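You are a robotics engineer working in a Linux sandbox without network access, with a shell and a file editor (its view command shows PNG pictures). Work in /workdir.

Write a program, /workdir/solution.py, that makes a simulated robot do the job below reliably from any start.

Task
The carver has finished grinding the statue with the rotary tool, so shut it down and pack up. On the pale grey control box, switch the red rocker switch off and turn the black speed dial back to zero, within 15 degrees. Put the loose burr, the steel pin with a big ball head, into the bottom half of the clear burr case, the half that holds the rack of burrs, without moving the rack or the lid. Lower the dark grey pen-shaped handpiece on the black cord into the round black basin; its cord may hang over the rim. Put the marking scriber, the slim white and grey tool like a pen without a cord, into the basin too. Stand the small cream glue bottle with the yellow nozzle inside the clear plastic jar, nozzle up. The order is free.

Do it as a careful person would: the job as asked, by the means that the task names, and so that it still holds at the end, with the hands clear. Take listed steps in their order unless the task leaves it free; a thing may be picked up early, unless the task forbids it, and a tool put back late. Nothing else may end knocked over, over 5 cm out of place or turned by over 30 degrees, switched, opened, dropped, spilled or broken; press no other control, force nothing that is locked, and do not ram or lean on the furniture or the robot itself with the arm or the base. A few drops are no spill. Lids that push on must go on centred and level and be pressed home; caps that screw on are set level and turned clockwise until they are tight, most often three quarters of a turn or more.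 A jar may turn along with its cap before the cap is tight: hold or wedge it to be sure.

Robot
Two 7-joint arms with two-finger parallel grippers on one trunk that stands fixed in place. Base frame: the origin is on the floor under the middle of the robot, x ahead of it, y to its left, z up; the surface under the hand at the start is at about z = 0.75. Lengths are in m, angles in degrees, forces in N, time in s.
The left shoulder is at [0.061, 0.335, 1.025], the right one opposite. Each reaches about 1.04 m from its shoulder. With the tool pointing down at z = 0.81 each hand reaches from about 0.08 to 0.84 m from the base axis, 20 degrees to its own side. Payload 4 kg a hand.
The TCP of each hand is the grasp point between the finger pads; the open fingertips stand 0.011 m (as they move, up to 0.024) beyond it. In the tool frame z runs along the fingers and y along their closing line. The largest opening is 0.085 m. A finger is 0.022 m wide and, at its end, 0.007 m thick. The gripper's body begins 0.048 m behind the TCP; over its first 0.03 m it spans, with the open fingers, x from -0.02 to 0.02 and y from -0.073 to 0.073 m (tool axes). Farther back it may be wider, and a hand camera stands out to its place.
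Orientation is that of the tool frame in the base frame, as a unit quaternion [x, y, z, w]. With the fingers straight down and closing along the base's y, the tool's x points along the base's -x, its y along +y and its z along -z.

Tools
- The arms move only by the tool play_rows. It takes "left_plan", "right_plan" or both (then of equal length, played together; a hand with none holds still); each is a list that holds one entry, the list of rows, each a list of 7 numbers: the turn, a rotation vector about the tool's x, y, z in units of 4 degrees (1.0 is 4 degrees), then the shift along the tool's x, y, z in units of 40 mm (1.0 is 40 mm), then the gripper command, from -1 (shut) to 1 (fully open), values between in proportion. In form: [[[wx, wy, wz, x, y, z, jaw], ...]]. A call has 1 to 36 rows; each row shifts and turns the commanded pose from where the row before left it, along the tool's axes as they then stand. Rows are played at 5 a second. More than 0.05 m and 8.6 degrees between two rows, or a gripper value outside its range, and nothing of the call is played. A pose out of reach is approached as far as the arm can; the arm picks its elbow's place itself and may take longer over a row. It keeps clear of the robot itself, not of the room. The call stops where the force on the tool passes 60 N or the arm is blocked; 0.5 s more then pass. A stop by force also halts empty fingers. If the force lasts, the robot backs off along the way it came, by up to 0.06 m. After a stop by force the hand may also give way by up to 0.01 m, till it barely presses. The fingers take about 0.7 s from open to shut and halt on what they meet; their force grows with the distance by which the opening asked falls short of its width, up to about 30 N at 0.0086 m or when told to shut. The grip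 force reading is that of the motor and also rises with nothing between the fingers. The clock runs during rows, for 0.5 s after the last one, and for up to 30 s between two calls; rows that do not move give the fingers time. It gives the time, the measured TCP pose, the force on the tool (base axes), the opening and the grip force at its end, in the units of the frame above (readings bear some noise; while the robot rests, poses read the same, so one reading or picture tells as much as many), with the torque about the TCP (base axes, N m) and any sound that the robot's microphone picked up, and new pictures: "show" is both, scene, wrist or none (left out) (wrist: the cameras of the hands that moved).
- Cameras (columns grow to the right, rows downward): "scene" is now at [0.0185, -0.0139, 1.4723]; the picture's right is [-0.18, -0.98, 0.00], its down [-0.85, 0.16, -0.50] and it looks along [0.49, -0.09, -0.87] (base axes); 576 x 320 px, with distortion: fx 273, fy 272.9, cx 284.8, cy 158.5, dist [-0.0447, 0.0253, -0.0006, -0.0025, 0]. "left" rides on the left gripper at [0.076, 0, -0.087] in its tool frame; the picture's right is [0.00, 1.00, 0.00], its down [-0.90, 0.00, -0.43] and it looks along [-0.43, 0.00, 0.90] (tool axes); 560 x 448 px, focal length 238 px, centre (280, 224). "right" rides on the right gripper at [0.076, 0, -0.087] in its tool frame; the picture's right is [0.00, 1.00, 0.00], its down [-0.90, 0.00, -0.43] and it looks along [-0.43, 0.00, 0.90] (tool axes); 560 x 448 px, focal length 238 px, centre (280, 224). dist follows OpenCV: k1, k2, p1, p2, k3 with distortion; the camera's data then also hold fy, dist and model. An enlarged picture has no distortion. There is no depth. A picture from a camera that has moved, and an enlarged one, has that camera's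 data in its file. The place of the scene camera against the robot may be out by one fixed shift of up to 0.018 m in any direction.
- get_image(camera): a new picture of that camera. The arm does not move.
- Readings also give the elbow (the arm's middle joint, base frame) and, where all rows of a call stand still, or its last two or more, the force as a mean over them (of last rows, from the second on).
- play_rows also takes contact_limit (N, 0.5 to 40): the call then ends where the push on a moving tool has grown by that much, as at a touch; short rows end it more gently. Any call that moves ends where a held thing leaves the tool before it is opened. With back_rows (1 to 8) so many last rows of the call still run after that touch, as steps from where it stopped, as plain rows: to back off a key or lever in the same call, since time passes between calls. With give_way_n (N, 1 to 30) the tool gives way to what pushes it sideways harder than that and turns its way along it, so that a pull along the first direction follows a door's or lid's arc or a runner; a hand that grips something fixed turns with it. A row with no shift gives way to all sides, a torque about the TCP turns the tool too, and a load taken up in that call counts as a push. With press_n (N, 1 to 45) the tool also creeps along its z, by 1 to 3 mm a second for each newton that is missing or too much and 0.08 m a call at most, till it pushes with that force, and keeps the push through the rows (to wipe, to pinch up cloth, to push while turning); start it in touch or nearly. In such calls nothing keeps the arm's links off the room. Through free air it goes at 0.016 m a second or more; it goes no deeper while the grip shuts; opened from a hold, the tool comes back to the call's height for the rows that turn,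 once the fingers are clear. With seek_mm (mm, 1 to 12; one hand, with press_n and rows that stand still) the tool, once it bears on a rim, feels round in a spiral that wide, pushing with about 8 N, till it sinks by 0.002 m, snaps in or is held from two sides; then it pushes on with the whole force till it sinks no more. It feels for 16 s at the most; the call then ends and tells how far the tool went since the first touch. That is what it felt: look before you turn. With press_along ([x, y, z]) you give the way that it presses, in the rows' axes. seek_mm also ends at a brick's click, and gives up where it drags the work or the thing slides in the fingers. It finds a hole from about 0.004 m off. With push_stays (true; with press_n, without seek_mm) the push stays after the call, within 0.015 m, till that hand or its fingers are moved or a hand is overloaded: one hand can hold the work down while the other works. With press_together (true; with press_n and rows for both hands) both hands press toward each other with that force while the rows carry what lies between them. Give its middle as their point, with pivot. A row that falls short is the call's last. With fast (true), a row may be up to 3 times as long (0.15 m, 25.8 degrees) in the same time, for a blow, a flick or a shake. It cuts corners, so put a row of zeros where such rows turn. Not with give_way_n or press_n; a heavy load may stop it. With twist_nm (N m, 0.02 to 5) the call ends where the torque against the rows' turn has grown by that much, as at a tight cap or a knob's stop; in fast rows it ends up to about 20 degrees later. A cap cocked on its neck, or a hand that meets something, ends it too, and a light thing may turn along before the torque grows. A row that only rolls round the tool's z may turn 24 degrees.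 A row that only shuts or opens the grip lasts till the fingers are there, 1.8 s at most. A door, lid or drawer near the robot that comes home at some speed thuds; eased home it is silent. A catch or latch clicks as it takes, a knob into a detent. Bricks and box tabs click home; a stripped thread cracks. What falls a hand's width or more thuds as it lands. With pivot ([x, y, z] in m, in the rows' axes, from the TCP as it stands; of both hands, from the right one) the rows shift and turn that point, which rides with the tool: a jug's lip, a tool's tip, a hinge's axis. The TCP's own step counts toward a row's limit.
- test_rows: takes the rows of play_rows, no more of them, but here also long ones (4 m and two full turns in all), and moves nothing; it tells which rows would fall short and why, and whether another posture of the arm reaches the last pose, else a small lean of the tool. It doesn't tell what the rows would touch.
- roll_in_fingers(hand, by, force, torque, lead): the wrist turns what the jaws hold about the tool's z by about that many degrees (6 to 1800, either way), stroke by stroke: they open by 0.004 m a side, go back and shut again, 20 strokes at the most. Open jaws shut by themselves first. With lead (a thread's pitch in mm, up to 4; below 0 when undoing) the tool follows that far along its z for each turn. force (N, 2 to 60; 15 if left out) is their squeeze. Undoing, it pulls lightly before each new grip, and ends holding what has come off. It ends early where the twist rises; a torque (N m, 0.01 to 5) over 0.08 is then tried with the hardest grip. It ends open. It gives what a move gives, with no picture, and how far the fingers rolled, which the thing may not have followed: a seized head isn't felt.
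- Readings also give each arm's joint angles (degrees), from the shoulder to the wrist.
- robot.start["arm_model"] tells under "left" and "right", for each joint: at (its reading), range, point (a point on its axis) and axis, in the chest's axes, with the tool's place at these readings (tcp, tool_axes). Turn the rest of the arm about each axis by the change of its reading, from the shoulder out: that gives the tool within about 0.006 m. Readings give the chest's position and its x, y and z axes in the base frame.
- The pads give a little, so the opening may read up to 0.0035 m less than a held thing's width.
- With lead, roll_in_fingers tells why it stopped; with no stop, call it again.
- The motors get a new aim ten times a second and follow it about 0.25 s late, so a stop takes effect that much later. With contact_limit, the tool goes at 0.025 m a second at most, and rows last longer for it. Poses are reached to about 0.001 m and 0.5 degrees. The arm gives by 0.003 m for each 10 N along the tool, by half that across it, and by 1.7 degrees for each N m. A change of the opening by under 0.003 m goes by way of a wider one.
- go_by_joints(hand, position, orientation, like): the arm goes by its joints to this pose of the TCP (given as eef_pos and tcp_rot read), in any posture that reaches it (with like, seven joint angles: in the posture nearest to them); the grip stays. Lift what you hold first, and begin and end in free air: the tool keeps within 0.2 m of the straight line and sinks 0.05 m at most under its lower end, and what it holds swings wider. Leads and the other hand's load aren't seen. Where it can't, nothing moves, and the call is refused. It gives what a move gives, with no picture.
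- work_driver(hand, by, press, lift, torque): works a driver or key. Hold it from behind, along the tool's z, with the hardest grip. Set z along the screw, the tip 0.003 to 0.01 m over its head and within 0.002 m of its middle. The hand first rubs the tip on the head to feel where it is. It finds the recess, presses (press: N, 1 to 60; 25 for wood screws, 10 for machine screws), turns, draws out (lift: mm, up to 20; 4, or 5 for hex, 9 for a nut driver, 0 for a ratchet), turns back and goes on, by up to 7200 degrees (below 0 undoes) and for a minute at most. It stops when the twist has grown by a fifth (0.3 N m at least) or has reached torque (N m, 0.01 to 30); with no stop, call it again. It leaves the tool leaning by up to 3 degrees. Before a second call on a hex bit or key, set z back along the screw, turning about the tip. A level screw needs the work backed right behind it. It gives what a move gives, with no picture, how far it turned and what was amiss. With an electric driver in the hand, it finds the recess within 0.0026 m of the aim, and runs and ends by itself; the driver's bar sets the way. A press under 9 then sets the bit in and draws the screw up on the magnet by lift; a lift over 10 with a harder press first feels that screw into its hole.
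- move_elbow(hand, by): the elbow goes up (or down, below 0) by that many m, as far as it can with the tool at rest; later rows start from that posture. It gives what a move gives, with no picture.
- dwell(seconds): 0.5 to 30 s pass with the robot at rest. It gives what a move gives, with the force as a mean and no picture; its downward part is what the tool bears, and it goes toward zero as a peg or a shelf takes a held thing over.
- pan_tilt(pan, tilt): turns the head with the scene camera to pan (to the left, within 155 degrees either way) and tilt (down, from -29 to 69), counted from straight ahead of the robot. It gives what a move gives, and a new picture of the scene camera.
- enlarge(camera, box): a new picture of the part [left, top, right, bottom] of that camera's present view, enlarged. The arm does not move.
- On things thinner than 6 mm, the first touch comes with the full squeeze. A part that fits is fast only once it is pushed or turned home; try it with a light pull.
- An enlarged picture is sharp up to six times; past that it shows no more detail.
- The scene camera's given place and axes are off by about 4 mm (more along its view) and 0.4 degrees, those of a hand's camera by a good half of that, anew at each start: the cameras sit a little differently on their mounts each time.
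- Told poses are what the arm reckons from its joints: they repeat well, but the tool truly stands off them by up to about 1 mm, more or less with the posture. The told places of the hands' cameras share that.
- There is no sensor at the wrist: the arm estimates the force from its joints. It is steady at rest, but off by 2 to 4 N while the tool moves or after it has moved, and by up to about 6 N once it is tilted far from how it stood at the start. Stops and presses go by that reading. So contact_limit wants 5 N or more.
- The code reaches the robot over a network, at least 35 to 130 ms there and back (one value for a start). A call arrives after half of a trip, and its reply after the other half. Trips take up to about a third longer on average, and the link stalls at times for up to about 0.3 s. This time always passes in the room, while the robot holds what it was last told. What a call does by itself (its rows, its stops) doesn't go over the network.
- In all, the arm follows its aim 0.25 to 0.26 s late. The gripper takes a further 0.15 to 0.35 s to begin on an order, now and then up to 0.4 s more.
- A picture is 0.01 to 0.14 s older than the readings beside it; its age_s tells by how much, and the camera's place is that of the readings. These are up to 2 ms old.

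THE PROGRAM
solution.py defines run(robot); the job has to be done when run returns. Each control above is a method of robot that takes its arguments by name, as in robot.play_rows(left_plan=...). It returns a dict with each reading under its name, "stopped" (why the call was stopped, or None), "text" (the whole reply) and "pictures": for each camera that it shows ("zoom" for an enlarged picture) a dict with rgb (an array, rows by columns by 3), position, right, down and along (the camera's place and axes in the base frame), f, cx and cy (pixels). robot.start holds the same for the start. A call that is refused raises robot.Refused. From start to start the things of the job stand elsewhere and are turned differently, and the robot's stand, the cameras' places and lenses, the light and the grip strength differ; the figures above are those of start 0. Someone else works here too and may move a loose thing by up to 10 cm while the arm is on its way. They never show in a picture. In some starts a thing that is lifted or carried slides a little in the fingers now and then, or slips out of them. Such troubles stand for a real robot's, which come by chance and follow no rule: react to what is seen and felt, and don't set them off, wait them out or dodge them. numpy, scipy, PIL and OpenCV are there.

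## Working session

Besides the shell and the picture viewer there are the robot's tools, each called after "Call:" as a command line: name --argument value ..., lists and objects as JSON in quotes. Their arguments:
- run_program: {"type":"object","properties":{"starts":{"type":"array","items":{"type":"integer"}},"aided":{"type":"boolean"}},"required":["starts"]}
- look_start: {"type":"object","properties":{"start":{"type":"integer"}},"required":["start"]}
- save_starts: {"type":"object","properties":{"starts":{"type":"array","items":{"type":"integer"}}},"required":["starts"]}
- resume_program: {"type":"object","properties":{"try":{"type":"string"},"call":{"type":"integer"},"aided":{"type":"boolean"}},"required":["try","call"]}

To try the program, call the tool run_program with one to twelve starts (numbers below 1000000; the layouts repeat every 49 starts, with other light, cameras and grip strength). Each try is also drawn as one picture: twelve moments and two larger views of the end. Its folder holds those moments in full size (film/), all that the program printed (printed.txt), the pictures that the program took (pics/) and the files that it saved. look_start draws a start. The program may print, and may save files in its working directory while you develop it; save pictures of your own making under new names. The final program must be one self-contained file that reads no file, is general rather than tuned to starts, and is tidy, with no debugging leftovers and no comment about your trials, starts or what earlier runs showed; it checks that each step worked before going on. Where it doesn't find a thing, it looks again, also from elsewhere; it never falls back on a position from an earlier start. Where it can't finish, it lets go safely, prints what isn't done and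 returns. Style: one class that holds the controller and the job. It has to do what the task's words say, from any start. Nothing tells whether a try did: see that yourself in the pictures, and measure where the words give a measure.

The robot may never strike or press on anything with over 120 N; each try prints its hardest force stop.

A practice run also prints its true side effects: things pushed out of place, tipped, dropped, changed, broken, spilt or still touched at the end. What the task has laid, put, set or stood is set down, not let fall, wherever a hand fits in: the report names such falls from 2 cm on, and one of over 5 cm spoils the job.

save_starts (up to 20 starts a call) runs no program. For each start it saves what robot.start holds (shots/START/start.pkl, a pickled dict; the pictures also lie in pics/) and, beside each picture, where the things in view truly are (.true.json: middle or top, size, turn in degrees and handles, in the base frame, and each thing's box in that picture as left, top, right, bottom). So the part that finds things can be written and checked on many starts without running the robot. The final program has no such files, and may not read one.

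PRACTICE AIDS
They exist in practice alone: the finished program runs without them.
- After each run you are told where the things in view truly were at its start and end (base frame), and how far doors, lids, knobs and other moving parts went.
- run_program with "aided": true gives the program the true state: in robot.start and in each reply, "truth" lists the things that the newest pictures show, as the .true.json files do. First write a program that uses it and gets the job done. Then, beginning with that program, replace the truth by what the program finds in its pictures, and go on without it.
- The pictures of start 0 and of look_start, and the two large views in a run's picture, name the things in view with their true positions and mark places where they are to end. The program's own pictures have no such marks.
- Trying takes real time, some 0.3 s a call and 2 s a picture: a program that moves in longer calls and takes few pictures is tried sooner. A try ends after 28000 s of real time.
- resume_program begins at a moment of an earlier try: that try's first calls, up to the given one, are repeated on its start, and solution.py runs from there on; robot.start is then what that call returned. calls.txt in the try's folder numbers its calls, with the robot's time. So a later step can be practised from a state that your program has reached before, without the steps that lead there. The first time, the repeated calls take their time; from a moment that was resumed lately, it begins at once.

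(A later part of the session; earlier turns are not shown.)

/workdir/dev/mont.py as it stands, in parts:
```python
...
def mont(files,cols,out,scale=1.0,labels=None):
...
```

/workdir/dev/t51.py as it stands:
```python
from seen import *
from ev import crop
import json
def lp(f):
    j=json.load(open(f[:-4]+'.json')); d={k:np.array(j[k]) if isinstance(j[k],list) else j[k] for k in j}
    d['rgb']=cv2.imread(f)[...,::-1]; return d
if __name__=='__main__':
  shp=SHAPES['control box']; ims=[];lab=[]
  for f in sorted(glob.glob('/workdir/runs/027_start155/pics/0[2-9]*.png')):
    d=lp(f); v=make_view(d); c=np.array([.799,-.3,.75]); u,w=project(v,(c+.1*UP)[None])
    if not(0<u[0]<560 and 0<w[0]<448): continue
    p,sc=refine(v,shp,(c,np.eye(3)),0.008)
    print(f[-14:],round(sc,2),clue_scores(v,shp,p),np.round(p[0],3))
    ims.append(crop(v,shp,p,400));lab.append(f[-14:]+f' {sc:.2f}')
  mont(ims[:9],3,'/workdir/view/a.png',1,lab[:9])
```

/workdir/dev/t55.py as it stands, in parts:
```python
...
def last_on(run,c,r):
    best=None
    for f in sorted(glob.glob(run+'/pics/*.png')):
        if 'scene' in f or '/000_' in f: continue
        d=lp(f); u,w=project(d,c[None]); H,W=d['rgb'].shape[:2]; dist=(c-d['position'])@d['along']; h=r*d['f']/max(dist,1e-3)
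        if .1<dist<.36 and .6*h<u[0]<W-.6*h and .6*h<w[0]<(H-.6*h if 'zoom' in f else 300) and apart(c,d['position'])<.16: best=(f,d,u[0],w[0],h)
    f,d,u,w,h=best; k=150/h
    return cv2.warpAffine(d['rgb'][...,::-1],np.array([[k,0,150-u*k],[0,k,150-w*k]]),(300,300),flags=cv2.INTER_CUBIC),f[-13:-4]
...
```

Call:
run_program --starts '[181,182,183,184,185,186,187,188,189,190,191,192]'

```text
start 181: the program ran to its end; ended at 262 s after 155 calls; force stops 0; side effects: none; picture: runs/034_start181/film.png
truly, at the start (base frame, m): power switch middle [0.789, -0.316, 0.842], turned to 14.0 degrees (shut -14.0, open 14.0); speed dial middle [0.849, -0.35, 0.853], turned to 150.0 degrees (shut 0.0, open 270.0); round burr middle [0.436, -0.39, 0.753], turned -90.0 degrees; burr case top [0.392, -0.266, 0.754], turned -30.0 degrees; rotary handpiece middle [0.726, 0.231, 0.763], turned 126.0 degrees; black rubber basin top [0.39, -0.01, 0.754], turned -90.0 degrees; marking scriber middle [0.556, 0.213, 0.759], turned 98.0 degrees; glue bottle middle [0.314, 0.442, 0.799], turned -124.0 degrees; plastic jar top [0.45, 0.27, 0.753], turned -90.0 degrees; ball burr middle [0.426, -0.296, 0.779], turned -30.0 degrees; flame burr middle [0.416, -0.289, 0.781], turned -30.0 degrees; needle burr middle [0.431, -0.298, 0.781], turned -30.0 degrees; drum burr middle [0.396, -0.278, 0.781], turned -30.0 degrees; drum burr middle [0.42, -0.294, 0.776], turned -30.0 degrees; ball burr middle [0.4, -0.282, 0.776], turned -30.0 degrees; flame burr middle [0.39, -0.276, 0.777], turned -30.0 degrees
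truly, at the end (base frame, m): power switch middle [0.788, -0.316, 0.842], turned to -14.0 degrees (shut -14.0, open 14.0); speed dial middle [0.85, -0.35, 0.853], turned to 1.5 degrees (shut 0.0, open 270.0); round burr middle [0.404, -0.24, 0.757], turned -114.0 degrees; burr case top [0.393, -0.266, 0.754], turned -30.0 degrees; rotary handpiece middle [0.389, -0.018, 0.786], turned -150.0 degrees; black rubber basin top [0.39, -0.01, 0.754], turned -90.0 degrees; marking scriber middle [0.41, 0.011, 0.763], turned 144.0 degrees; glue bottle middle [0.45, 0.281, 0.803], turned -153.0 degrees; plastic jar top [0.45, 0.271, 0.753], turned -90.0 degrees; plastic jar middle [0.45, 0.271, 0.797], turned -90.0 degrees; burr case lid middle [0.354, -0.333, 0.753], turned to 180.0 degrees (shut 0.0, open 180.0); ball burr middle [0.426, -0.295, 0.779], turned -30.0 degrees; needle burr middle [0.431, -0.298, 0.781], turned -30.0 degrees; flame burr middle [0.416, -0.289, 0.781], turned -30.0 degrees; drum burr middle [0.42, -0.294, 0.776], turned -30.0 degrees; drum burr middle [0.396, -0.278, 0.781], turned -30.0 degrees
truly, parts that move: power switch turns from -14 (shut) to 14 (open) degrees: 14 at the start, -14 to 14 on the way, -14 at the end; speed dial turns from 0 (shut) to 270 (open) degrees: 150 at the start, 1.5 to 150 on the way, 1.5 at the end; burr case lid turns from 0 (shut) to 180 (open) degrees: 180 at the start, 180 to 180 on the way, 180 at the end; collet ring turns from 0 (shut) to 60 (open) degrees: -0 at the start, -0 to -0 on the way, 0 at the end; direction switch slides from 0 (shut) to 16 (open) mm: 0 at the start, 0 to 0 on the way, 0 at the end; burr rack turns from 0 (shut) to 75 (open) degrees: 72.1 at the start, 72.1 to 72.1 on the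 way, 72.1 at the end
All done.

start 182: the program ran to its end; ended at 261 s after 155 calls; force stops 0; side effects: none; picture: runs/034_start182/film.png
truly, at the start (base frame, m): power switch middle [0.739, -0.216, 0.842], turned to 14.0 degrees (shut -14.0, open 14.0); speed dial middle [0.799, -0.25, 0.853], turned to 150.0 degrees (shut 0.0, open 270.0); round burr middle [0.386, -0.29, 0.753], turned -90.0 degrees; burr case top [0.318, -0.154, 0.754], turned -100.0 degrees; rotary handpiece middle [0.677, 0.331, 0.763], turned 126.0 degrees; black rubber basin top [0.34, 0.09, 0.754], turned -90.0 degrees; marking scriber middle [0.506, 0.313, 0.759], turned 98.0 degrees; glue bottle middle [0.395, 0.449, 0.799], turned -171.0 degrees; plastic jar top [0.4, 0.37, 0.753], turned -90.0 degrees; plastic jar middle [0.4, 0.37, 0.797], turned -90.0 degrees; whetstone soaking trough middle [0.56, -0.575, 0.777], turned 0.0 degrees; large whetstone middle [0.58, -0.48, 0.764], turned -10.0 degrees; black rubber basin middle [0.34, 0.09, 0.786], turned -90.0 degrees; collet ring middle [0.676, 0.331, 0.763], turned to -0.0 degrees (shut 0.0, open 60.0)
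truly, at the end (base frame, m): power switch middle [0.737, -0.216, 0.842], turned to -14.0 degrees (shut -14.0, open 14.0); speed dial middle [0.799, -0.25, 0.853], turned to 0.0 degrees (shut 0.0, open 270.0); round burr middle [0.331, -0.152, 0.757], turned 169.0 degrees; burr case top [0.318, -0.154, 0.754], turned -100.0 degrees; rotary handpiece middle [0.351, 0.099, 0.786], turned -157.0 degrees; black rubber basin top [0.34, 0.09, 0.754], turned -90.0 degrees; marking scriber middle [0.318, 0.07, 0.763], turned 131.0 degrees; glue bottle middle [0.401, 0.371, 0.803], turned 129.0 degrees; plastic jar middle [0.4, 0.37, 0.797], turned -90.0 degrees; whetstone soaking trough middle [0.56, -0.575, 0.777], turned 0.0 degrees; large whetstone middle [0.58, -0.48, 0.764], turned -10.0 degrees; rough prop block middle [0.689, 0.536, 0.772], turned -149.0 degrees
truly, parts that move: power switch turns from -14 (shut) to 14 (open) degrees: 14 at the start, -14 to 14 on the way, -14 at the end; speed dial turns from 0 (shut) to 270 (open) degrees: 150 at the start, 0 to 150 on the way, 0 at the end; collet ring turns from 0 (shut) to 60 (open) degrees: -0 at the start, -0 to -0 on the way, 0 at the end; burr rack turns from 0 (shut) to 75 (open) degrees: 72.1 at the start, 72.1 to 72.1 on the way, 72.1 at the end; burr case lid turns from 0 (shut) to 180 (open) degrees: 180 at the start, 180 to 180 on the way, 180 at the end; direction switch slides from 0 (shut) to 16 (open) mm: 0 at the start, 0 to 0 on the way, 0 at the end
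All done.

start 183: the program ran to its end; ended at 258 s after 154 calls; force stops 0; side effects: none; picture: runs/034_start183/film.png
truly, at the start (base frame, m): power switch middle [0.739, -0.216, 0.842], turned to 14.0 degrees (shut -14.0, open 14.0); speed dial middle [0.799, -0.25, 0.853], turned to 150.0 degrees (shut 0.0, open 270.0); round burr middle [0.386, -0.29, 0.753], turned -90.0 degrees; burr case top [0.277, -0.169, 0.754], turned 14.0 degrees; rotary handpiece middle [0.677, 0.331, 0.763], turned 126.0 degrees; black rubber basin top [0.34, 0.09, 0.754], turned -90.0 degrees; marking scriber middle [0.506, 0.313, 0.759], turned 98.0 degrees; glue bottle middle [0.385, 0.457, 0.799], turned -144.0 degrees; plastic jar top [0.4, 0.37, 0.753], turned -90.0 degrees; whetstone soaking trough middle [0.56, -0.575, 0.777], turned 0.0 degrees; plastic jar middle [0.4, 0.37, 0.797], turned -90.0 degrees; large whetstone middle [0.58, -0.48, 0.764], turned -10.0 degrees; black rubber basin middle [0.34, 0.09, 0.786], turned -90.0 degrees; collet ring middle [0.676, 0.331, 0.763], turned to -0.0 degrees (shut 0.0, open 60.0)
truly, at the end (base frame, m): power switch middle [0.737, -0.216, 0.842], turned to -14.0 degrees (shut -14.0, open 14.0); speed dial middle [0.799, -0.25, 0.853], turned to 0.0 degrees (shut 0.0, open 270.0); round burr middle [0.273, -0.155, 0.757], turned -78.0 degrees; burr case top [0.277, -0.169, 0.754], turned 14.0 degrees; rotary handpiece middle [0.353, 0.094, 0.786], turned -157.0 degrees; black rubber basin top [0.34, 0.09, 0.754], turned -90.0 degrees; marking scriber middle [0.319, 0.068, 0.763], turned 131.0 degrees; glue bottle middle [0.403, 0.37, 0.803], turned 156.0 degrees; plastic jar top [0.4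, 0.37, 0.753], turned -90.0 degrees; plastic jar middle [0.4, 0.37, 0.797], turned -90.0 degrees; whetstone soaking trough middle [0.56, -0.575, 0.777], turned 0.0 degrees; large whetstone middle [0.58, -0.48, 0.764], turned -10.0 degrees; rough prop block middle [0.689, 0.536, 0.772], turned -149.0 degrees
truly, parts that move: power switch turns from -14 (shut) to 14 (open) degrees: 14 at the start, -14 to 14 on the way, -14 at the end; speed dial turns from 0 (shut) to 270 (open) degrees: 150 at the start, 0 to 150 on the way, 0 at the end; collet ring turns from 0 (shut) to 60 (open) degrees: -0 at the start, -0 to -0 on the way, 0 at the end; burr rack turns from 0 (shut) to 75 (open) degrees: 72.1 at the start, 72.1 to 72.1 on the way, 72.1 at the end; burr case lid turns from 0 (shut) to 180 (open) degrees: 180 at the start, 180 to 180 on the way, 180 at the end; direction switch slides from 0 (shut) to 16 (open) mm: 0 at the start, 0 to 0 on the way, 0 at the end
All done.

start 184: the program ran to its end; ended at 274 s after 155 calls; force stops 0; side effects: none; picture: runs/034_start184/film.png
truly, at the start (base frame, m): power switch middle [0.739, -0.316, 0.842], turned to 14.0 degrees (shut -14.0, open 14.0); speed dial middle [0.799, -0.35, 0.853], turned to 150.0 degrees (shut 0.0, open 270.0); round burr middle [0.386, -0.39, 0.753], turned -90.0 degrees; burr case top [0.346, -0.302, 0.754], turned 99.0 degrees; rotary handpiece middle [0.676, 0.231, 0.763], turned 126.0 degrees; black rubber basin top [0.34, -0.01, 0.754], turned -90.0 degrees; marking scriber middle [0.506, 0.213, 0.759], turned 98.0 degrees; glue bottle middle [0.275, 0.322, 0.799], turned -131.0 degrees; plastic jar top [0.4, 0.27, 0.753], turned -90.0 degrees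; drum burr middle [0.353, -0.292, 0.781], turned 99.0 degrees; cone burr middle [0.359, -0.332, 0.781], turned 99.0 degrees; flame burr middle [0.349, -0.269, 0.781], turned 99.0 degrees; cone burr middle [0.356, -0.303, 0.777], turned 99.0 degrees; drum burr middle [0.359, -0.321, 0.777], turned 99.0 degrees; drum burr middle [0.362, -0.35, 0.781], turned 99.0 degrees; ball burr middle [0.358, -0.315, 0.776], turned 99.0 degrees
truly, at the end (base frame, m): power switch middle [0.737, -0.316, 0.842], turned to -14.0 degrees (shut -14.0, open 14.0); speed dial middle [0.799, -0.35, 0.853], turned to 1.7 degrees (shut 0.0, open 270.0); round burr middle [0.326, -0.316, 0.757], turned 13.0 degrees; burr case top [0.346, -0.302, 0.754], turned 99.0 degrees; rotary handpiece middle [0.338, -0.016, 0.786], turned -161.0 degrees; black rubber basin top [0.34, -0.01, 0.754], turned -90.0 degrees; marking scriber middle [0.363, 0.009, 0.763], turned 132.0 degrees; glue bottle middle [0.397, 0.271, 0.803], turned -131.0 degrees; plastic jar top [0.4, 0.27, 0.753], turned -90.0 degrees; drum burr middle [0.362, -0.35, 0.781], turned 99.0 degrees; ball burr middle [0.362, -0.344, 0.778], turned 99.0 degrees; plastic jar middle [0.4, 0.27, 0.797], turned -90.0 degrees; cone burr middle [0.359, -0.332, 0.781], turned 99.0 degrees; flame burr middle [0.36, -0.326, 0.777], turned 99.0 degrees; drum burr middle [0.359, -0.321, 0.777], turned 99.0 degrees; large whetstone middle [0.58, -0.58, 0.764], turned -10.0 degrees
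truly, parts that move: power switch turns from -14 (shut) to 14 (open) degrees: 14 at the start, -14 to 14 on the way, -14 at the end; speed dial turns from 0 (shut) to 270 (open) degrees: 150 at the start, 1.7 to 150 on the way, 1.7 at the end; collet ring turns from 0 (shut) to 60 (open) degrees: -0 at the start, -0 to -0 on the way, 0 at the end; burr case lid turns from 0 (shut) to 180 (open) degrees: 180 at the start, 180 to 180 on the way, 180 at the end; direction switch slides from 0 (shut) to 16 (open) mm: 0 at the start, 0 to 0 on the way, 0 at the end; burr rack turns from 0 (shut) to 75 (open) degrees: 72.1 at the start, 72.1 to 72.1 on the way, 72.1 at the end
All done.

start 185: the program ran to its end; ended at 269 s after 155 calls; force stops 0; side effects: none; picture: runs/034_start185/film.png
truly, at the start (base frame, m): power switch middle [0.739, -0.266, 0.842], turned to 14.0 degrees (shut -14.0, open 14.0); speed dial middle [0.799, -0.3, 0.853], turned to 150.0 degrees (shut 0.0, open 270.0); round burr middle [0.386, -0.34, 0.753], turned -90.0 degrees; burr case top [0.29, -0.234, 0.754], turned 110.0 degrees; rotary handpiece middle [0.676, 0.281, 0.763], turned 126.0 degrees; black rubber basin top [0.34, 0.04, 0.754], turned -90.0 degrees; marking scriber middle [0.506, 0.263, 0.759], turned 98.0 degrees; glue bottle middle [0.295, 0.219, 0.799], turned 179.0 degrees; plastic jar top [0.4, 0.32, 0.753], turned -90.0 degrees; plastic jar middle [0.4, 0.32, 0.797], turned -90.0 degrees; handpiece rest middle [0.56, -0.3, 0.765], turned -90.0 degrees; direction switch middle [0.736, -0.318, 0.845], slid to 0.0 (shut 0.0, open 0.016); burr case lid middle [0.363, -0.208, 0.753], turned to 180.0 degrees (shut 0.0, open 180.0);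 collet ring middle [0.676, 0.281, 0.763], turned to -0.0 degrees (shut 0.0, open 60.0); black rubber basin middle [0.34, 0.04, 0.786], turned -90.0 degrees; drum burr middle [0.315, -0.278, 0.781], turned 110.0 degrees
truly, at the end (base frame, m): power switch middle [0.737, -0.266, 0.842], turned to -14.0 degrees (shut -14.0, open 14.0); speed dial middle [0.799, -0.3, 0.853], turned to 0.6 degrees (shut 0.0, open 270.0); round burr middle [0.276, -0.254, 0.757], turned 19.0 degrees; burr case top [0.29, -0.234, 0.754], turned 110.0 degrees; rotary handpiece middle [0.35, 0.049, 0.785], turned -159.0 degrees; black rubber basin top [0.34, 0.04, 0.754], turned -90.0 degrees; marking scriber middle [0.318, 0.018, 0.763], turned 132.0 degrees; glue bottle middle [0.403, 0.321, 0.803], turned -151.0 degrees; plastic jar top [0.4, 0.32, 0.753], turned -90.0 degrees; plastic jar middle [0.4, 0.32, 0.797], turned -90.0 degrees; whetstone soaking trough middle [0.56, -0.625, 0.777], turned 0.0 degrees; large whetstone middle [0.58, -0.53, 0.764], turned -10.0 degrees; drum burr middle [0.315, -0.278, 0.781], turned 110.0 degrees; cone burr middle [0.309, -0.261, 0.781], turned 110.0 degrees; rough prop block middle [0.689, 0.486, 0.772], turned -149.0 degrees; drum burr middle [0.295, -0.223, 0.781], turned 110.0 degrees
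truly, parts that move: power switch turns from -14 (shut) to 14 (open) degrees: 14 at the start, -14 to 14 on the way, -14 at the end; speed dial turns from 0 (shut) to 270 (open) degrees: 150 at the start, 0.6 to 150 on the way, 0.6 at the end; direction switch slides from 0 (shut) to 16 (open) mm: 0 at the start, 0 to 0 on the way, 0 at the end; burr case lid turns from 0 (shut) to 180 (open) degrees: 180 at the start, 180 to 180 on the way, 180 at the end; collet ring turns from 0 (shut) to 60 (open) degrees: -0 at the start, -0 to -0 on the way, 0 at the end; burr rack turns from 0 (shut) to 75 (open) degrees: 72.1 at the start, 72.1 to 72.1 on the way, 72.1 at the end
All done.

start 186: the program ran to its end; ended at 253 s after 153 calls; force stops 0; side effects: none; picture: runs/034_start186/film.png
truly, at the start (base frame, m): power switch middle [0.739, -0.266, 0.842], turned to 14.0 degrees (shut -14.0, open 14.0); speed dial middle [0.799, -0.3, 0.853], turned to 150.0 degrees (shut 0.0, open 270.0); round burr middle [0.386, -0.34, 0.753], turned -90.0 degrees; burr case top [0.318, -0.252, 0.754], turned 105.0 degrees; rotary handpiece middle [0.676, 0.281, 0.763], turned 126.0 degrees; black rubber basin top [0.34, 0.04, 0.754], turned -90.0 degrees; marking scriber middle [0.506, 0.263, 0.759], turned 98.0 degrees; glue bottle middle [0.304, 0.351, 0.799], turned 95.0 degrees; plastic jar top [0.4, 0.32, 0.753], turned -90.0 degrees; plastic jar middle [0.4, 0.32, 0.797], turned -90.0 degrees; black rubber basin middle [0.34, 0.04, 0.786], turned -90.0 degrees; whetstone soaking trough middle [0.56, -0.625, 0.777], turned 0.0 degrees; large whetstone middle [0.58, -0.53, 0.764], turned -10.0 degrees
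truly, at the end (base frame, m): power switch middle [0.737, -0.266, 0.842], turned to -14.0 degrees (shut -14.0, open 14.0); speed dial middle [0.799, -0.3, 0.853], turned to 0.0 degrees (shut 0.0, open 270.0); round burr middle [0.3, -0.261, 0.757], turned 14.0 degrees; burr case top [0.318, -0.252, 0.754], turned 105.0 degrees; rotary handpiece middle [0.339, 0.032, 0.786], turned -150.0 degrees; black rubber basin top [0.34, 0.04, 0.754], turned -90.0 degrees; marking scriber middle [0.361, 0.061, 0.763], turned 144.0 degrees; glue bottle middle [0.402, 0.32, 0.803], turned 95.0 degrees; plastic jar middle [0.4, 0.32, 0.797], turned -90.0 degrees; whetstone soaking trough middle [0.56, -0.625, 0.777], turned 0.0 degrees; large whetstone middle [0.58, -0.53, 0.764], turned -10.0 degrees; drum burr middle [0.339, -0.298, 0.781], turned 105.0 degrees; cone burr middle [0.335, -0.281, 0.781], turned 105.0 degrees; drum burr middle [0.333, -0.269, 0.777], turned 105.0 degrees; needle burr middle [0.329, -0.258, 0.781], turned 105.0 degrees; drum burr middle [0.324, -0.242, 0.781], turned 105.0 degrees
truly, parts that move: power switch turns from -14 (shut) to 14 (open) degrees: 14 at the start, -14 to 14 on the way, -14 at the end; speed dial turns from 0 (shut) to 270 (open) degrees: 150 at the start, -0 to 150.4 on the way, 0 at the end; burr rack turns from 0 (shut) to 75 (open) degrees: 72.1 at the start, 72.1 to 72.1 on the way, 72.1 at the end; collet ring turns from 0 (shut) to 60 (open) degrees: -0 at the start, -0 to -0 on the way, 0 at the end; direction switch slides from 0 (shut) to 16 (open) mm: 0 at the start, 0 to 0 on the way, 0 at the end; burr case lid turns from 0 (shut) to 180 (open) degrees: 180 at the start, 180 to 180 on the way, 180 at the end
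All done.

start 187: the program ran to its end; ended at 293 s after 157 calls; force stops 0; side effects: none; picture: runs/034_start187/film.png
truly, at the start (base frame, m): speed dial middle [0.899, -0.3, 0.853], turned to 150.0 degrees (shut 0.0, open 270.0); round burr middle [0.486, -0.34, 0.753], turned -90.0 degrees; burr case top [0.332, -0.216, 0.754], turned 77.0 degrees; rotary handpiece middle [0.776, 0.281, 0.763], turned 126.0 degrees; black rubber basin top [0.44, 0.04, 0.754], turned -90.0 degrees; marking scriber middle [0.606, 0.263, 0.759], turned 98.0 degrees; glue bottle middle [0.32, 0.34, 0.799], turned -82.0 degrees; plastic jar top [0.5, 0.32, 0.753], turned -90.0 degrees; black rubber basin middle [0.44, 0.04, 0.786], turned -90.0 degrees; plastic jar middle [0.5, 0.32, 0.797], turned -90.0 degrees
truly, at the end (base frame, m): speed dial middle [0.899, -0.3, 0.853], turned to 0.7 degrees (shut 0.0, open 270.0); burr case top [0.332, -0.216, 0.754], turned 77.0 degrees; rotary handpiece middle [0.435, 0.037, 0.785], turned -147.0 degrees; black rubber basin top [0.44, 0.04, 0.754], turned -90.0 degrees; marking scriber middle [0.457, 0.064, 0.763], turned 143.0 degrees; glue bottle middle [0.501, 0.32, 0.803], turned -82.0 degrees; plastic jar middle [0.5, 0.32, 0.797], turned -90.0 degrees; drum burr middle [0.33, -0.266, 0.781], turned 77.0 degrees; ball burr middle [0.332, -0.26, 0.778], turned 77.0 degrees; cone burr middle [0.333, -0.249, 0.781], turned 77.0 degrees; needle burr middle [0.333, -0.255, 0.778], turned 77.0 degrees; whetstone soaking trough middle [0.66, -0.625, 0.777], turned 0.0 degrees; flame burr middle [0.336, -0.243, 0.777], turned 77.0 degrees; drum burr middle [0.337, -0.238, 0.777], turned 77.0 degrees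; ball burr middle [0.339, -0.232, 0.776], turned 77.0 degrees; needle burr middle [0.338, -0.226, 0.781], turned 77.0 degrees
truly, parts that move: speed dial turns from 0 (shut) to 270 (open) degrees: 150 at the start, 0.7 to 150 on the way, 0.7 at the end; collet ring turns from 0 (shut) to 60 (open) degrees: -0 at the start, -0 to -0 on the way, 0 at the end; burr case lid turns from 0 (shut) to 180 (open) degrees: 180 at the start, 180 to 180 on the way, 180 at the end; power switch turns from -14 (shut) to 14 (open) degrees: 14 at the start, -14 to 14 on the way, -14 at the end; direction switch slides from 0 (shut) to 16 (open) mm: 0 at the start, 0 to 0 on the way, 0 at the end; burr rack turns from 0 (shut) to 75 (open) degrees: 72.1 at the start, 72.1 to 72.1 on the way, 72.1 at the end
All done.

start 188: the program ran to its end; ended at 260 s after 154 calls; force stops 0; side effects: none; picture: runs/034_start188/film.png
truly, at the start (base frame, m): power switch middle [0.789, -0.316, 0.842], turned to 14.0 degrees (shut -14.0, open 14.0); speed dial middle [0.849, -0.35, 0.853], turned to 150.0 degrees (shut 0.0, open 270.0); round burr middle [0.436, -0.39, 0.753], turned -90.0 degrees; burr case top [0.41, -0.207, 0.754], turned 129.0 degrees; rotary handpiece middle [0.726, 0.231, 0.763], turned 126.0 degrees; black rubber basin top [0.39, -0.01, 0.754], turned -90.0 degrees; marking scriber middle [0.556, 0.213, 0.759], turned 98.0 degrees; glue bottle middle [0.336, 0.318, 0.799], turned -45.0 degrees; plastic jar top [0.45, 0.27, 0.753], turned -90.0 degrees; plastic jar middle [0.45, 0.27, 0.797], turned -90.0 degrees; black rubber basin middle [0.39, -0.01, 0.786], turned -90.0 degrees; needle burr middle [0.387, -0.162, 0.781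], turned 129.0 degrees; ball burr middle [0.391, -0.166, 0.779], turned 128.0 degrees; collet ring middle [0.726, 0.231, 0.763], turned to -0.0 degrees (shut 0.0, open 60.0); drum burr middle [0.396, -0.17, 0.776], turned 127.0 degrees; flame burr middle [0.398, -0.176, 0.781], turned 128.0 degrees
truly, at the end (base frame, m): speed dial middle [0.85, -0.348, 0.853], turned to 2.1 degrees (shut 0.0, open 270.0); round burr middle [0.404, -0.198, 0.757], turned -127.0 degrees; burr case top [0.41, -0.207, 0.754], turned 129.0 degrees; rotary handpiece middle [0.402, -0.005, 0.786], turned -162.0 degrees; black rubber basin top [0.39, -0.01, 0.754], turned -90.0 degrees; marking scriber middle [0.368, -0.032, 0.763], turned 132.0 degrees; glue bottle middle [0.452, 0.271, 0.803], turned -45.0 degrees; plastic jar top [0.45, 0.27, 0.753], turned -90.0 degrees; plastic jar middle [0.45, 0.27, 0.797], turned -90.0 degrees; whetstone soaking trough middle [0.61, -0.675, 0.777], turned 0.0 degrees; large whetstone middle [0.63, -0.58, 0.764], turned -10.0 degrees; drum burr middle [0.449, -0.239, 0.781], turned 131.0 degrees; cone burr middle [0.438, -0.225, 0.781], turned 128.0 degrees
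truly, parts that move: power switch turns from -14 (shut) to 14 (open) degrees: 14 at the start, -14 to 14 on the way, -14 at the end; speed dial turns from 0 (shut) to 270 (open) degrees: 150 at the start, 2.1 to 150 on the way, 2.1 at the end; collet ring turns from 0 (shut) to 60 (open) degrees: -0 at the start, -0 to -0 on the way, 0 at the end; direction switch slides from 0 (shut) to 16 (open) mm: 0 at the start, 0 to 0 on the way, 0 at the end; burr case lid turns from 0 (shut) to 180 (open) degrees: 172.8 at the start, 172.7 to 172.8 on the way, 172.8 at the end; burr rack turns from 0 (shut) to 75 (open) degrees: 75 at the start, 74.9 to 75 on the way, 74.9 at the end
All done.

start 189: the program ran to its end; ended at 252 s after 154 calls; force stops 0; side effects: none; picture: runs/034_start189/film.png
truly, at the start (base frame, m): power switch middle [0.739, -0.266, 0.842], turned to 14.0 degrees (shut -14.0, open 14.0); speed dial middle [0.799, -0.3, 0.853], turned to 150.0 degrees (shut 0.0, open 270.0); round burr middle [0.386, -0.34, 0.753], turned -90.0 degrees; burr case top [0.295, -0.194, 0.754], turned -99.0 degrees; rotary handpiece middle [0.676, 0.281, 0.763], turned 126.0 degrees; black rubber basin top [0.34, 0.04, 0.754], turned -90.0 degrees; marking scriber middle [0.506, 0.263, 0.759], turned 98.0 degrees; glue bottle middle [0.293, 0.322, 0.799], turned -148.0 degrees; plastic jar top [0.4, 0.32, 0.753], turned -90.0 degrees; whetstone soaking trough middle [0.56, -0.625, 0.777], turned 0.0 degrees; black rubber basin middle [0.34, 0.04, 0.786], turned -90.0 degrees; plastic jar middle [0.4, 0.32, 0.797], turned -90.0 degrees; large whetstone middle [0.58, -0.53, 0.764], turned -10.0 degrees; collet ring middle [0.676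, 0.281, 0.763], turned to -0.0 degrees (shut 0.0, open 60.0); handpiece cord middle [0.609, -0.079, 0.753]; drum burr middle [0.294, -0.144, 0.781], turned -99.0 degrees
truly, at the end (base frame, m): power switch middle [0.737, -0.267, 0.842], turned to -14.0 degrees (shut -14.0, open 14.0); speed dial middle [0.799, -0.3, 0.853], turned to 0.3 degrees (shut 0.0, open 270.0); round burr middle [0.311, -0.198, 0.757], turned -8.0 degrees; burr case top [0.295, -0.194, 0.754], turned -99.0 degrees; rotary handpiece middle [0.353, 0.046, 0.786], turned -159.0 degrees; black rubber basin top [0.34, 0.04, 0.754], turned -90.0 degrees; marking scriber middle [0.319, 0.019, 0.763], turned 132.0 degrees; glue bottle middle [0.402, 0.32, 0.803], turned -148.0 degrees; plastic jar top [0.4, 0.32, 0.753], turned -90.0 degrees; plastic jar middle [0.4, 0.32, 0.797], turned -90.0 degrees; whetstone soaking trough middle [0.56, -0.625, 0.777], turned 0.0 degrees; large whetstone middle [0.58, -0.53, 0.764], turned -10.0 degrees; rough prop block middle [0.689, 0.486, 0.772], turned -149.0 degrees; rough prop block middle [0.659, 0.649, 0.772], turned -143.0 degrees
truly, parts that move: power switch turns from -14 (shut) to 14 (open) degrees: 14 at the start, -14 to 14 on the way, -14 at the end; speed dial turns from 0 (shut) to 270 (open) degrees: 150 at the start, 0.3 to 150.1 on the way, 0.3 at the end; collet ring turns from 0 (shut) to 60 (open) degrees: -0 at the start, -0 to -0 on the way, 0 at the end; burr rack turns from 0 (shut) to 75 (open) degrees: 72.1 at the start, 72.1 to 72.1 on the way, 72.1 at the end; burr case lid turns from 0 (shut) to 180 (open) degrees: 180 at the start, 180 to 180 on the way, 180 at the end; direction switch slides from 0 (shut) to 16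 (open) mm: 0 at the start, 0 to 0 on the way, 0 at the end
All done.

start 190: the program ran to its end; ended at 266 s after 153 calls; force stops 0; side effects: none; picture: runs/034_start190/film.png
truly, at the start (base frame, m): power switch middle [0.739, -0.266, 0.842], turned to 14.0 degrees (shut -14.0, open 14.0); speed dial middle [0.799, -0.3, 0.853], turned to 150.0 degrees (shut 0.0, open 270.0); round burr middle [0.386, -0.34, 0.753], turned -90.0 degrees; burr case top [0.299, -0.229, 0.754], turned -76.0 degrees; rotary handpiece middle [0.676, 0.281, 0.763], turned 126.0 degrees; black rubber basin top [0.34, 0.04, 0.754], turned -90.0 degrees; marking scriber middle [0.506, 0.263, 0.759], turned 98.0 degrees; glue bottle middle [0.386, 0.214, 0.799], turned 142.0 degrees; plastic jar top [0.4, 0.32, 0.753], turned -90.0 degrees; plastic jar middle [0.4, 0.32, 0.797], turned -90.0 degrees; black rubber basin middle [0.34, 0.04, 0.786], turned -90.0 degrees; whetstone soaking trough middle [0.56, -0.625, 0.777], turned 0.0 degrees; large whetstone middle [0.58, -0.53, 0.764], turned -10.0 degrees; needle burr middle [0.302, -0.279, 0.781], turned -76.0 degrees; ball burr middle [0.3, -0.273, 0.779], turned -76.0 degrees; drum burr middle [0.298, -0.268, 0.776], turned -76.0 degrees
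truly, at the end (base frame, m): power switch middle [0.737, -0.266, 0.842], turned to -14.0 degrees (shut -14.0, open 14.0); speed dial middle [0.799, -0.3, 0.853], turned to -0.0 degrees (shut 0.0, open 270.0); round burr middle [0.31, -0.229, 0.757], turned -162.0 degrees; burr case top [0.299, -0.229, 0.754], turned -76.0 degrees; rotary handpiece middle [0.347, 0.053, 0.785], turned -157.0 degrees; black rubber basin top [0.34, 0.04, 0.754], turned -90.0 degrees; marking scriber middle [0.319, 0.018, 0.763], turned 131.0 degrees; glue bottle middle [0.402, 0.32, 0.803], turned 157.0 degrees; plastic jar middle [0.4, 0.32, 0.797], turned -90.0 degrees; whetstone soaking trough middle [0.56, -0.625, 0.777], turned 0.0 degrees; large whetstone middle [0.58, -0.53, 0.764], turned -10.0 degrees; rough prop block middle [0.689, 0.486, 0.772], turned -149.0 degrees; rough prop block middle [0.659, 0.649, 0.772], turned -143.0 degrees
truly, parts that move: power switch turns from -14 (shut) to 14 (open) degrees: 14 at the start, -14 to 14 on the way, -14 at the end; speed dial turns from 0 (shut) to 270 (open) degrees: 150 at the start, -0 to 150.1 on the way, -0 at the end; collet ring turns from 0 (shut) to 60 (open) degrees: -0 at the start, -0 to -0 on the way, 0 at the end; burr rack turns from 0 (shut) to 75 (open) degrees: 72.1 at the start, 72.1 to 72.1 on the way, 72.1 at the end; burr case lid turns from 0 (shut) to 180 (open) degrees: 180 at the start, 180 to 180 on the way, 180 at the end; direction switch slides from 0 (shut) to 16 (open) mm: 0 at the start, 0 to 0 on the way, 0 at the end
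All done.

start 191: the program ran to its end; ended at 254 s after 153 calls; force stops 0; side effects: none; picture: runs/034_start191/film.png
truly, at the start (base frame, m): power switch middle [0.739, -0.266, 0.842], turned to 14.0 degrees (shut -14.0, open 14.0); speed dial middle [0.799, -0.3, 0.853], turned to 150.0 degrees (shut 0.0, open 270.0); round burr middle [0.386, -0.34, 0.753], turned -90.0 degrees; burr case top [0.384, -0.164, 0.754], turned -46.0 degrees; rotary handpiece middle [0.676, 0.281, 0.763], turned 126.0 degrees; black rubber basin top [0.34, 0.04, 0.754], turned -90.0 degrees; marking scriber middle [0.506, 0.263, 0.759], turned 98.0 degrees; glue bottle middle [0.291, 0.325, 0.799], turned 3.0 degrees; plastic jar top [0.4, 0.32, 0.753], turned -90.0 degrees; plastic jar middle [0.4, 0.32, 0.797], turned -90.0 degrees; black rubber basin middle [0.34, 0.04, 0.786], turned -90.0 degrees; whetstone soaking trough middle [0.56, -0.625, 0.777], turned 0.0 degrees; large whetstone middle [0.58, -0.53, 0.764], turned -10.0 degrees; collet ring middle [0.676, 0.281, 0.763], turned to -0.0 degrees (shut 0.0, open 60.0)
truly, at the end (base frame, m): power switch middle [0.737, -0.267, 0.842], turned to -14.0 degrees (shut -14.0, open 14.0); speed dial middle [0.799, -0.3, 0.853], turned to 2.1 degrees (shut 0.0, open 270.0); round burr middle [0.393, -0.155, 0.757], turned 42.0 degrees; burr case top [0.384, -0.164, 0.754], turned -46.0 degrees; rotary handpiece middle [0.339, 0.032, 0.786], turned -152.0 degrees; black rubber basin top [0.34, 0.04, 0.754], turned -90.0 degrees; marking scriber middle [0.358, 0.063, 0.763], turned 144.0 degrees; glue bottle middle [0.4, 0.33, 0.803], turned 5.0 degrees; plastic jar top [0.4, 0.32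, 0.753], turned -90.0 degrees; plastic jar middle [0.4, 0.32, 0.797], turned -90.0 degrees; whetstone soaking trough middle [0.56, -0.625, 0.777], turned 0.0 degrees; large whetstone middle [0.58, -0.53, 0.764], turned -10.0 degrees; rough prop block middle [0.689, 0.486, 0.772], turned -149.0 degrees
truly, parts that move: power switch turns from -14 (shut) to 14 (open) degrees: 14 at the start, -14 to 14 on the way, -14 at the end; speed dial turns from 0 (shut) to 270 (open) degrees: 150 at the start, 2.1 to 150.1 on the way, 2.1 at the end; collet ring turns from 0 (shut) to 60 (open) degrees: -0 at the start, -0 to -0 on the way, 0 at the end; direction switch slides from 0 (shut) to 16 (open) mm: 0 at the start, 0 to 0 on the way, -0 at the end; burr rack turns from 0 (shut) to 75 (open) degrees: 72.1 at the start, 72.1 to 72.1 on the way, 72.1 at the end; burr case lid turns from 0 (shut) to 180 (open) degrees: 180 at the start, 180 to 180 on the way, 180 at the end
All done.

start 192: the program ran to its end; ended at 345 s after 196 calls; force stops 0; side effects: none; picture: runs/034_start192/film.png
truly, at the start (base frame, m): power switch middle [0.739, -0.266, 0.842], turned to 14.0 degrees (shut -14.0, open 14.0); speed dial middle [0.799, -0.3, 0.853], turned to 150.0 degrees (shut 0.0, open 270.0); round burr middle [0.386, -0.34, 0.753], turned -90.0 degrees; burr case top [0.241, -0.194, 0.754], turned 108.0 degrees; rotary handpiece middle [0.676, 0.281, 0.763], turned 126.0 degrees; black rubber basin top [0.34, 0.04, 0.754], turned -90.0 degrees; marking scriber middle [0.506, 0.263, 0.759], turned 98.0 degrees; glue bottle middle [0.308, 0.335, 0.799], turned -135.0 degrees; plastic jar top [0.4, 0.32, 0.753], turned -90.0 degrees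; plastic jar middle [0.4, 0.32, 0.797], turned -90.0 degrees; black rubber basin middle [0.34, 0.04, 0.786], turned -90.0 degrees; whetstone soaking trough middle [0.56, -0.625, 0.777], turned 0.0 degrees; large whetstone middle [0.58, -0.53, 0.764], turned -10.0 degrees; drum burr middle [0.264, -0.239, 0.781], turned 108.0 degrees; ball burr middle [0.263, -0.233, 0.778], turned 108.0 degrees; collet ring middle [0.676, 0.281, 0.763], turned to -0.0 degrees (shut 0.0, open 60.0)
truly, at the end (base frame, m): power switch middle [0.737, -0.266, 0.842], turned to -14.0 degrees (shut -14.0, open 14.0); speed dial middle [0.799, -0.3, 0.853], turned to -0.0 degrees (shut 0.0, open 270.0); round burr middle [0.244, -0.212, 0.757], turned 166.0 degrees; burr case top [0.241, -0.194, 0.754], turned 108.0 degrees; rotary handpiece middle [0.349, 0.05, 0.785], turned -157.0 degrees; black rubber basin top [0.34, 0.04, 0.754], turned -90.0 degrees; marking scriber middle [0.318, 0.02, 0.763], turned 131.0 degrees; glue bottle middle [0.402, 0.321, 0.803], turned 104.0 degrees; plastic jar middle [0.4, 0.32, 0.797], turned -90.0 degrees; whetstone soaking trough middle [0.56, -0.625, 0.777], turned 0.0 degrees; large whetstone middle [0.58, -0.53, 0.764], turned -10.0 degrees; drum burr middle [0.264, -0.239, 0.781], turned 108.0 degrees; rough prop block middle [0.689, 0.486, 0.772], turned -149.0 degrees; rough prop block middle [0.659, 0.649, 0.772], turned -143.0 degrees
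truly, parts that move: power switch turns from -14 (shut) to 14 (open) degrees: 14 at the start, -14 to 14 on the way, -14 at the end; speed dial turns from 0 (shut) to 270 (open) degrees: 150 at the start, 0 to 150 on the way, -0 at the end; collet ring turns from 0 (shut) to 60 (open) degrees: -0 at the start, -0 to -0 on the way, 0 at the end; burr rack turns from 0 (shut) to 75 (open) degrees: 72.1 at the start, 72.1 to 72.1 on the way, 72.1 at the end; burr case lid turns from 0 (shut) to 180 (open) degrees: 180 at the start, 180 to 180 on the way, 180 at the end; direction switch slides from 0 (shut) to 16 (open) mm: 0 at the start, 0 to 0 on the way, 0 at the end
Mishap: the bottle has slipped.
All done.
```

```bash
cd /workdir/dev; cat t55.py; cat /workdir/runs/034_start192/printed.txt
```

```text
from t51 import *
import sys
def last_on(run,c,r):
    best=None
    for f in sorted(glob.glob(run+'/pics/*.png')):
        if 'scene' in f or '/000_' in f: continue
        d=lp(f); u,w=project(d,c[None]); H,W=d['rgb'].shape[:2]; dist=(c-d['position'])@d['along']; h=r*d['f']/max(dist,1e-3)
        if .1<dist<.36 and .6*h<u[0]<W-.6*h and .6*h<w[0]<(H-.6*h if 'zoom' in f else 300) and apart(c,d['position'])<.16: best=(f,d,u[0],w[0],h)
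    f,d,u,w,h=best; k=150/h
    return cv2.warpAffine(d['rgb'][...,::-1],np.array([[k,0,150-u*k],[0,k,150-w*k]]),(300,300),flags=cv2.INTER_CUBIC),f[-13:-4]
if __name__=='__main__':
  ims=[];lab=[]
  for s,case,bas,jar in [(159,(.251,-.178),(.34,.04),(.4,.32)),(167,(.343,-.151),(.34,.04),(.4,.32)),(168,(.268,-.214),(.34,.04),(.4,.32))]:
    for c,r in ((case,.08),(bas,.13),(jar,.08)):
        im,l=last_on(f'/workdir/runs/028_start{s}',np.array([*c,.76]),r); ims.append(im); lab.append(f'{s} {l}')
  mont(ims,3,'/workdir/view/a.png',1,lab)
Mishap: the bottle has slipped.
All done.
```

View /workdir/runs/034_start192/film.png

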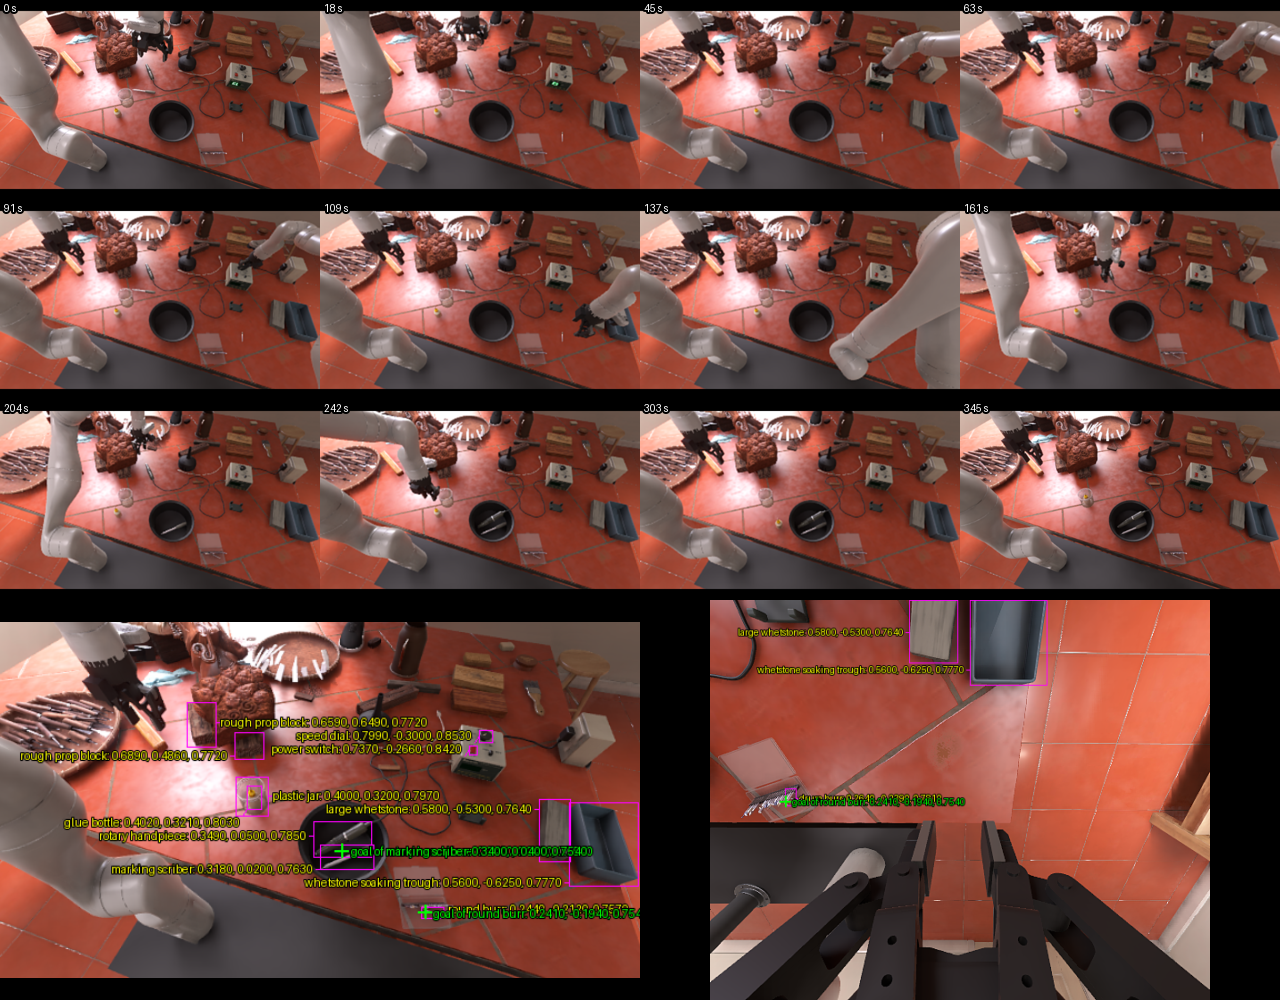

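```bash
cd /workdir/dev; export OMP_NUM_THREADS=1 OPENBLAS_NUM_THREADS=1; cat > t61.py <<'EOF'
from t55 import *
ims=[];lab=[]
for s,case,bas,jar in [(187,(.332,-.216),(.44,.04),(.5,.32)),(188,(.41,-.207),(.39,-.01),(.45,.27)),(192,(.241,-.194),(.34,.04),(.4,.32))]:
    for c,r in ((case,.08),(bas,.13),(jar,.08)):
        im,l=last_on(f'/workdir/runs/034_start{s}',np.array([*c,.76]),r); ims.append(im); lab.append(f'{s} {l}')
mont(ims,3,'/workdir/view/a.png',1,lab)
EOF
python3 t61.py
```

```text
(no output)
```

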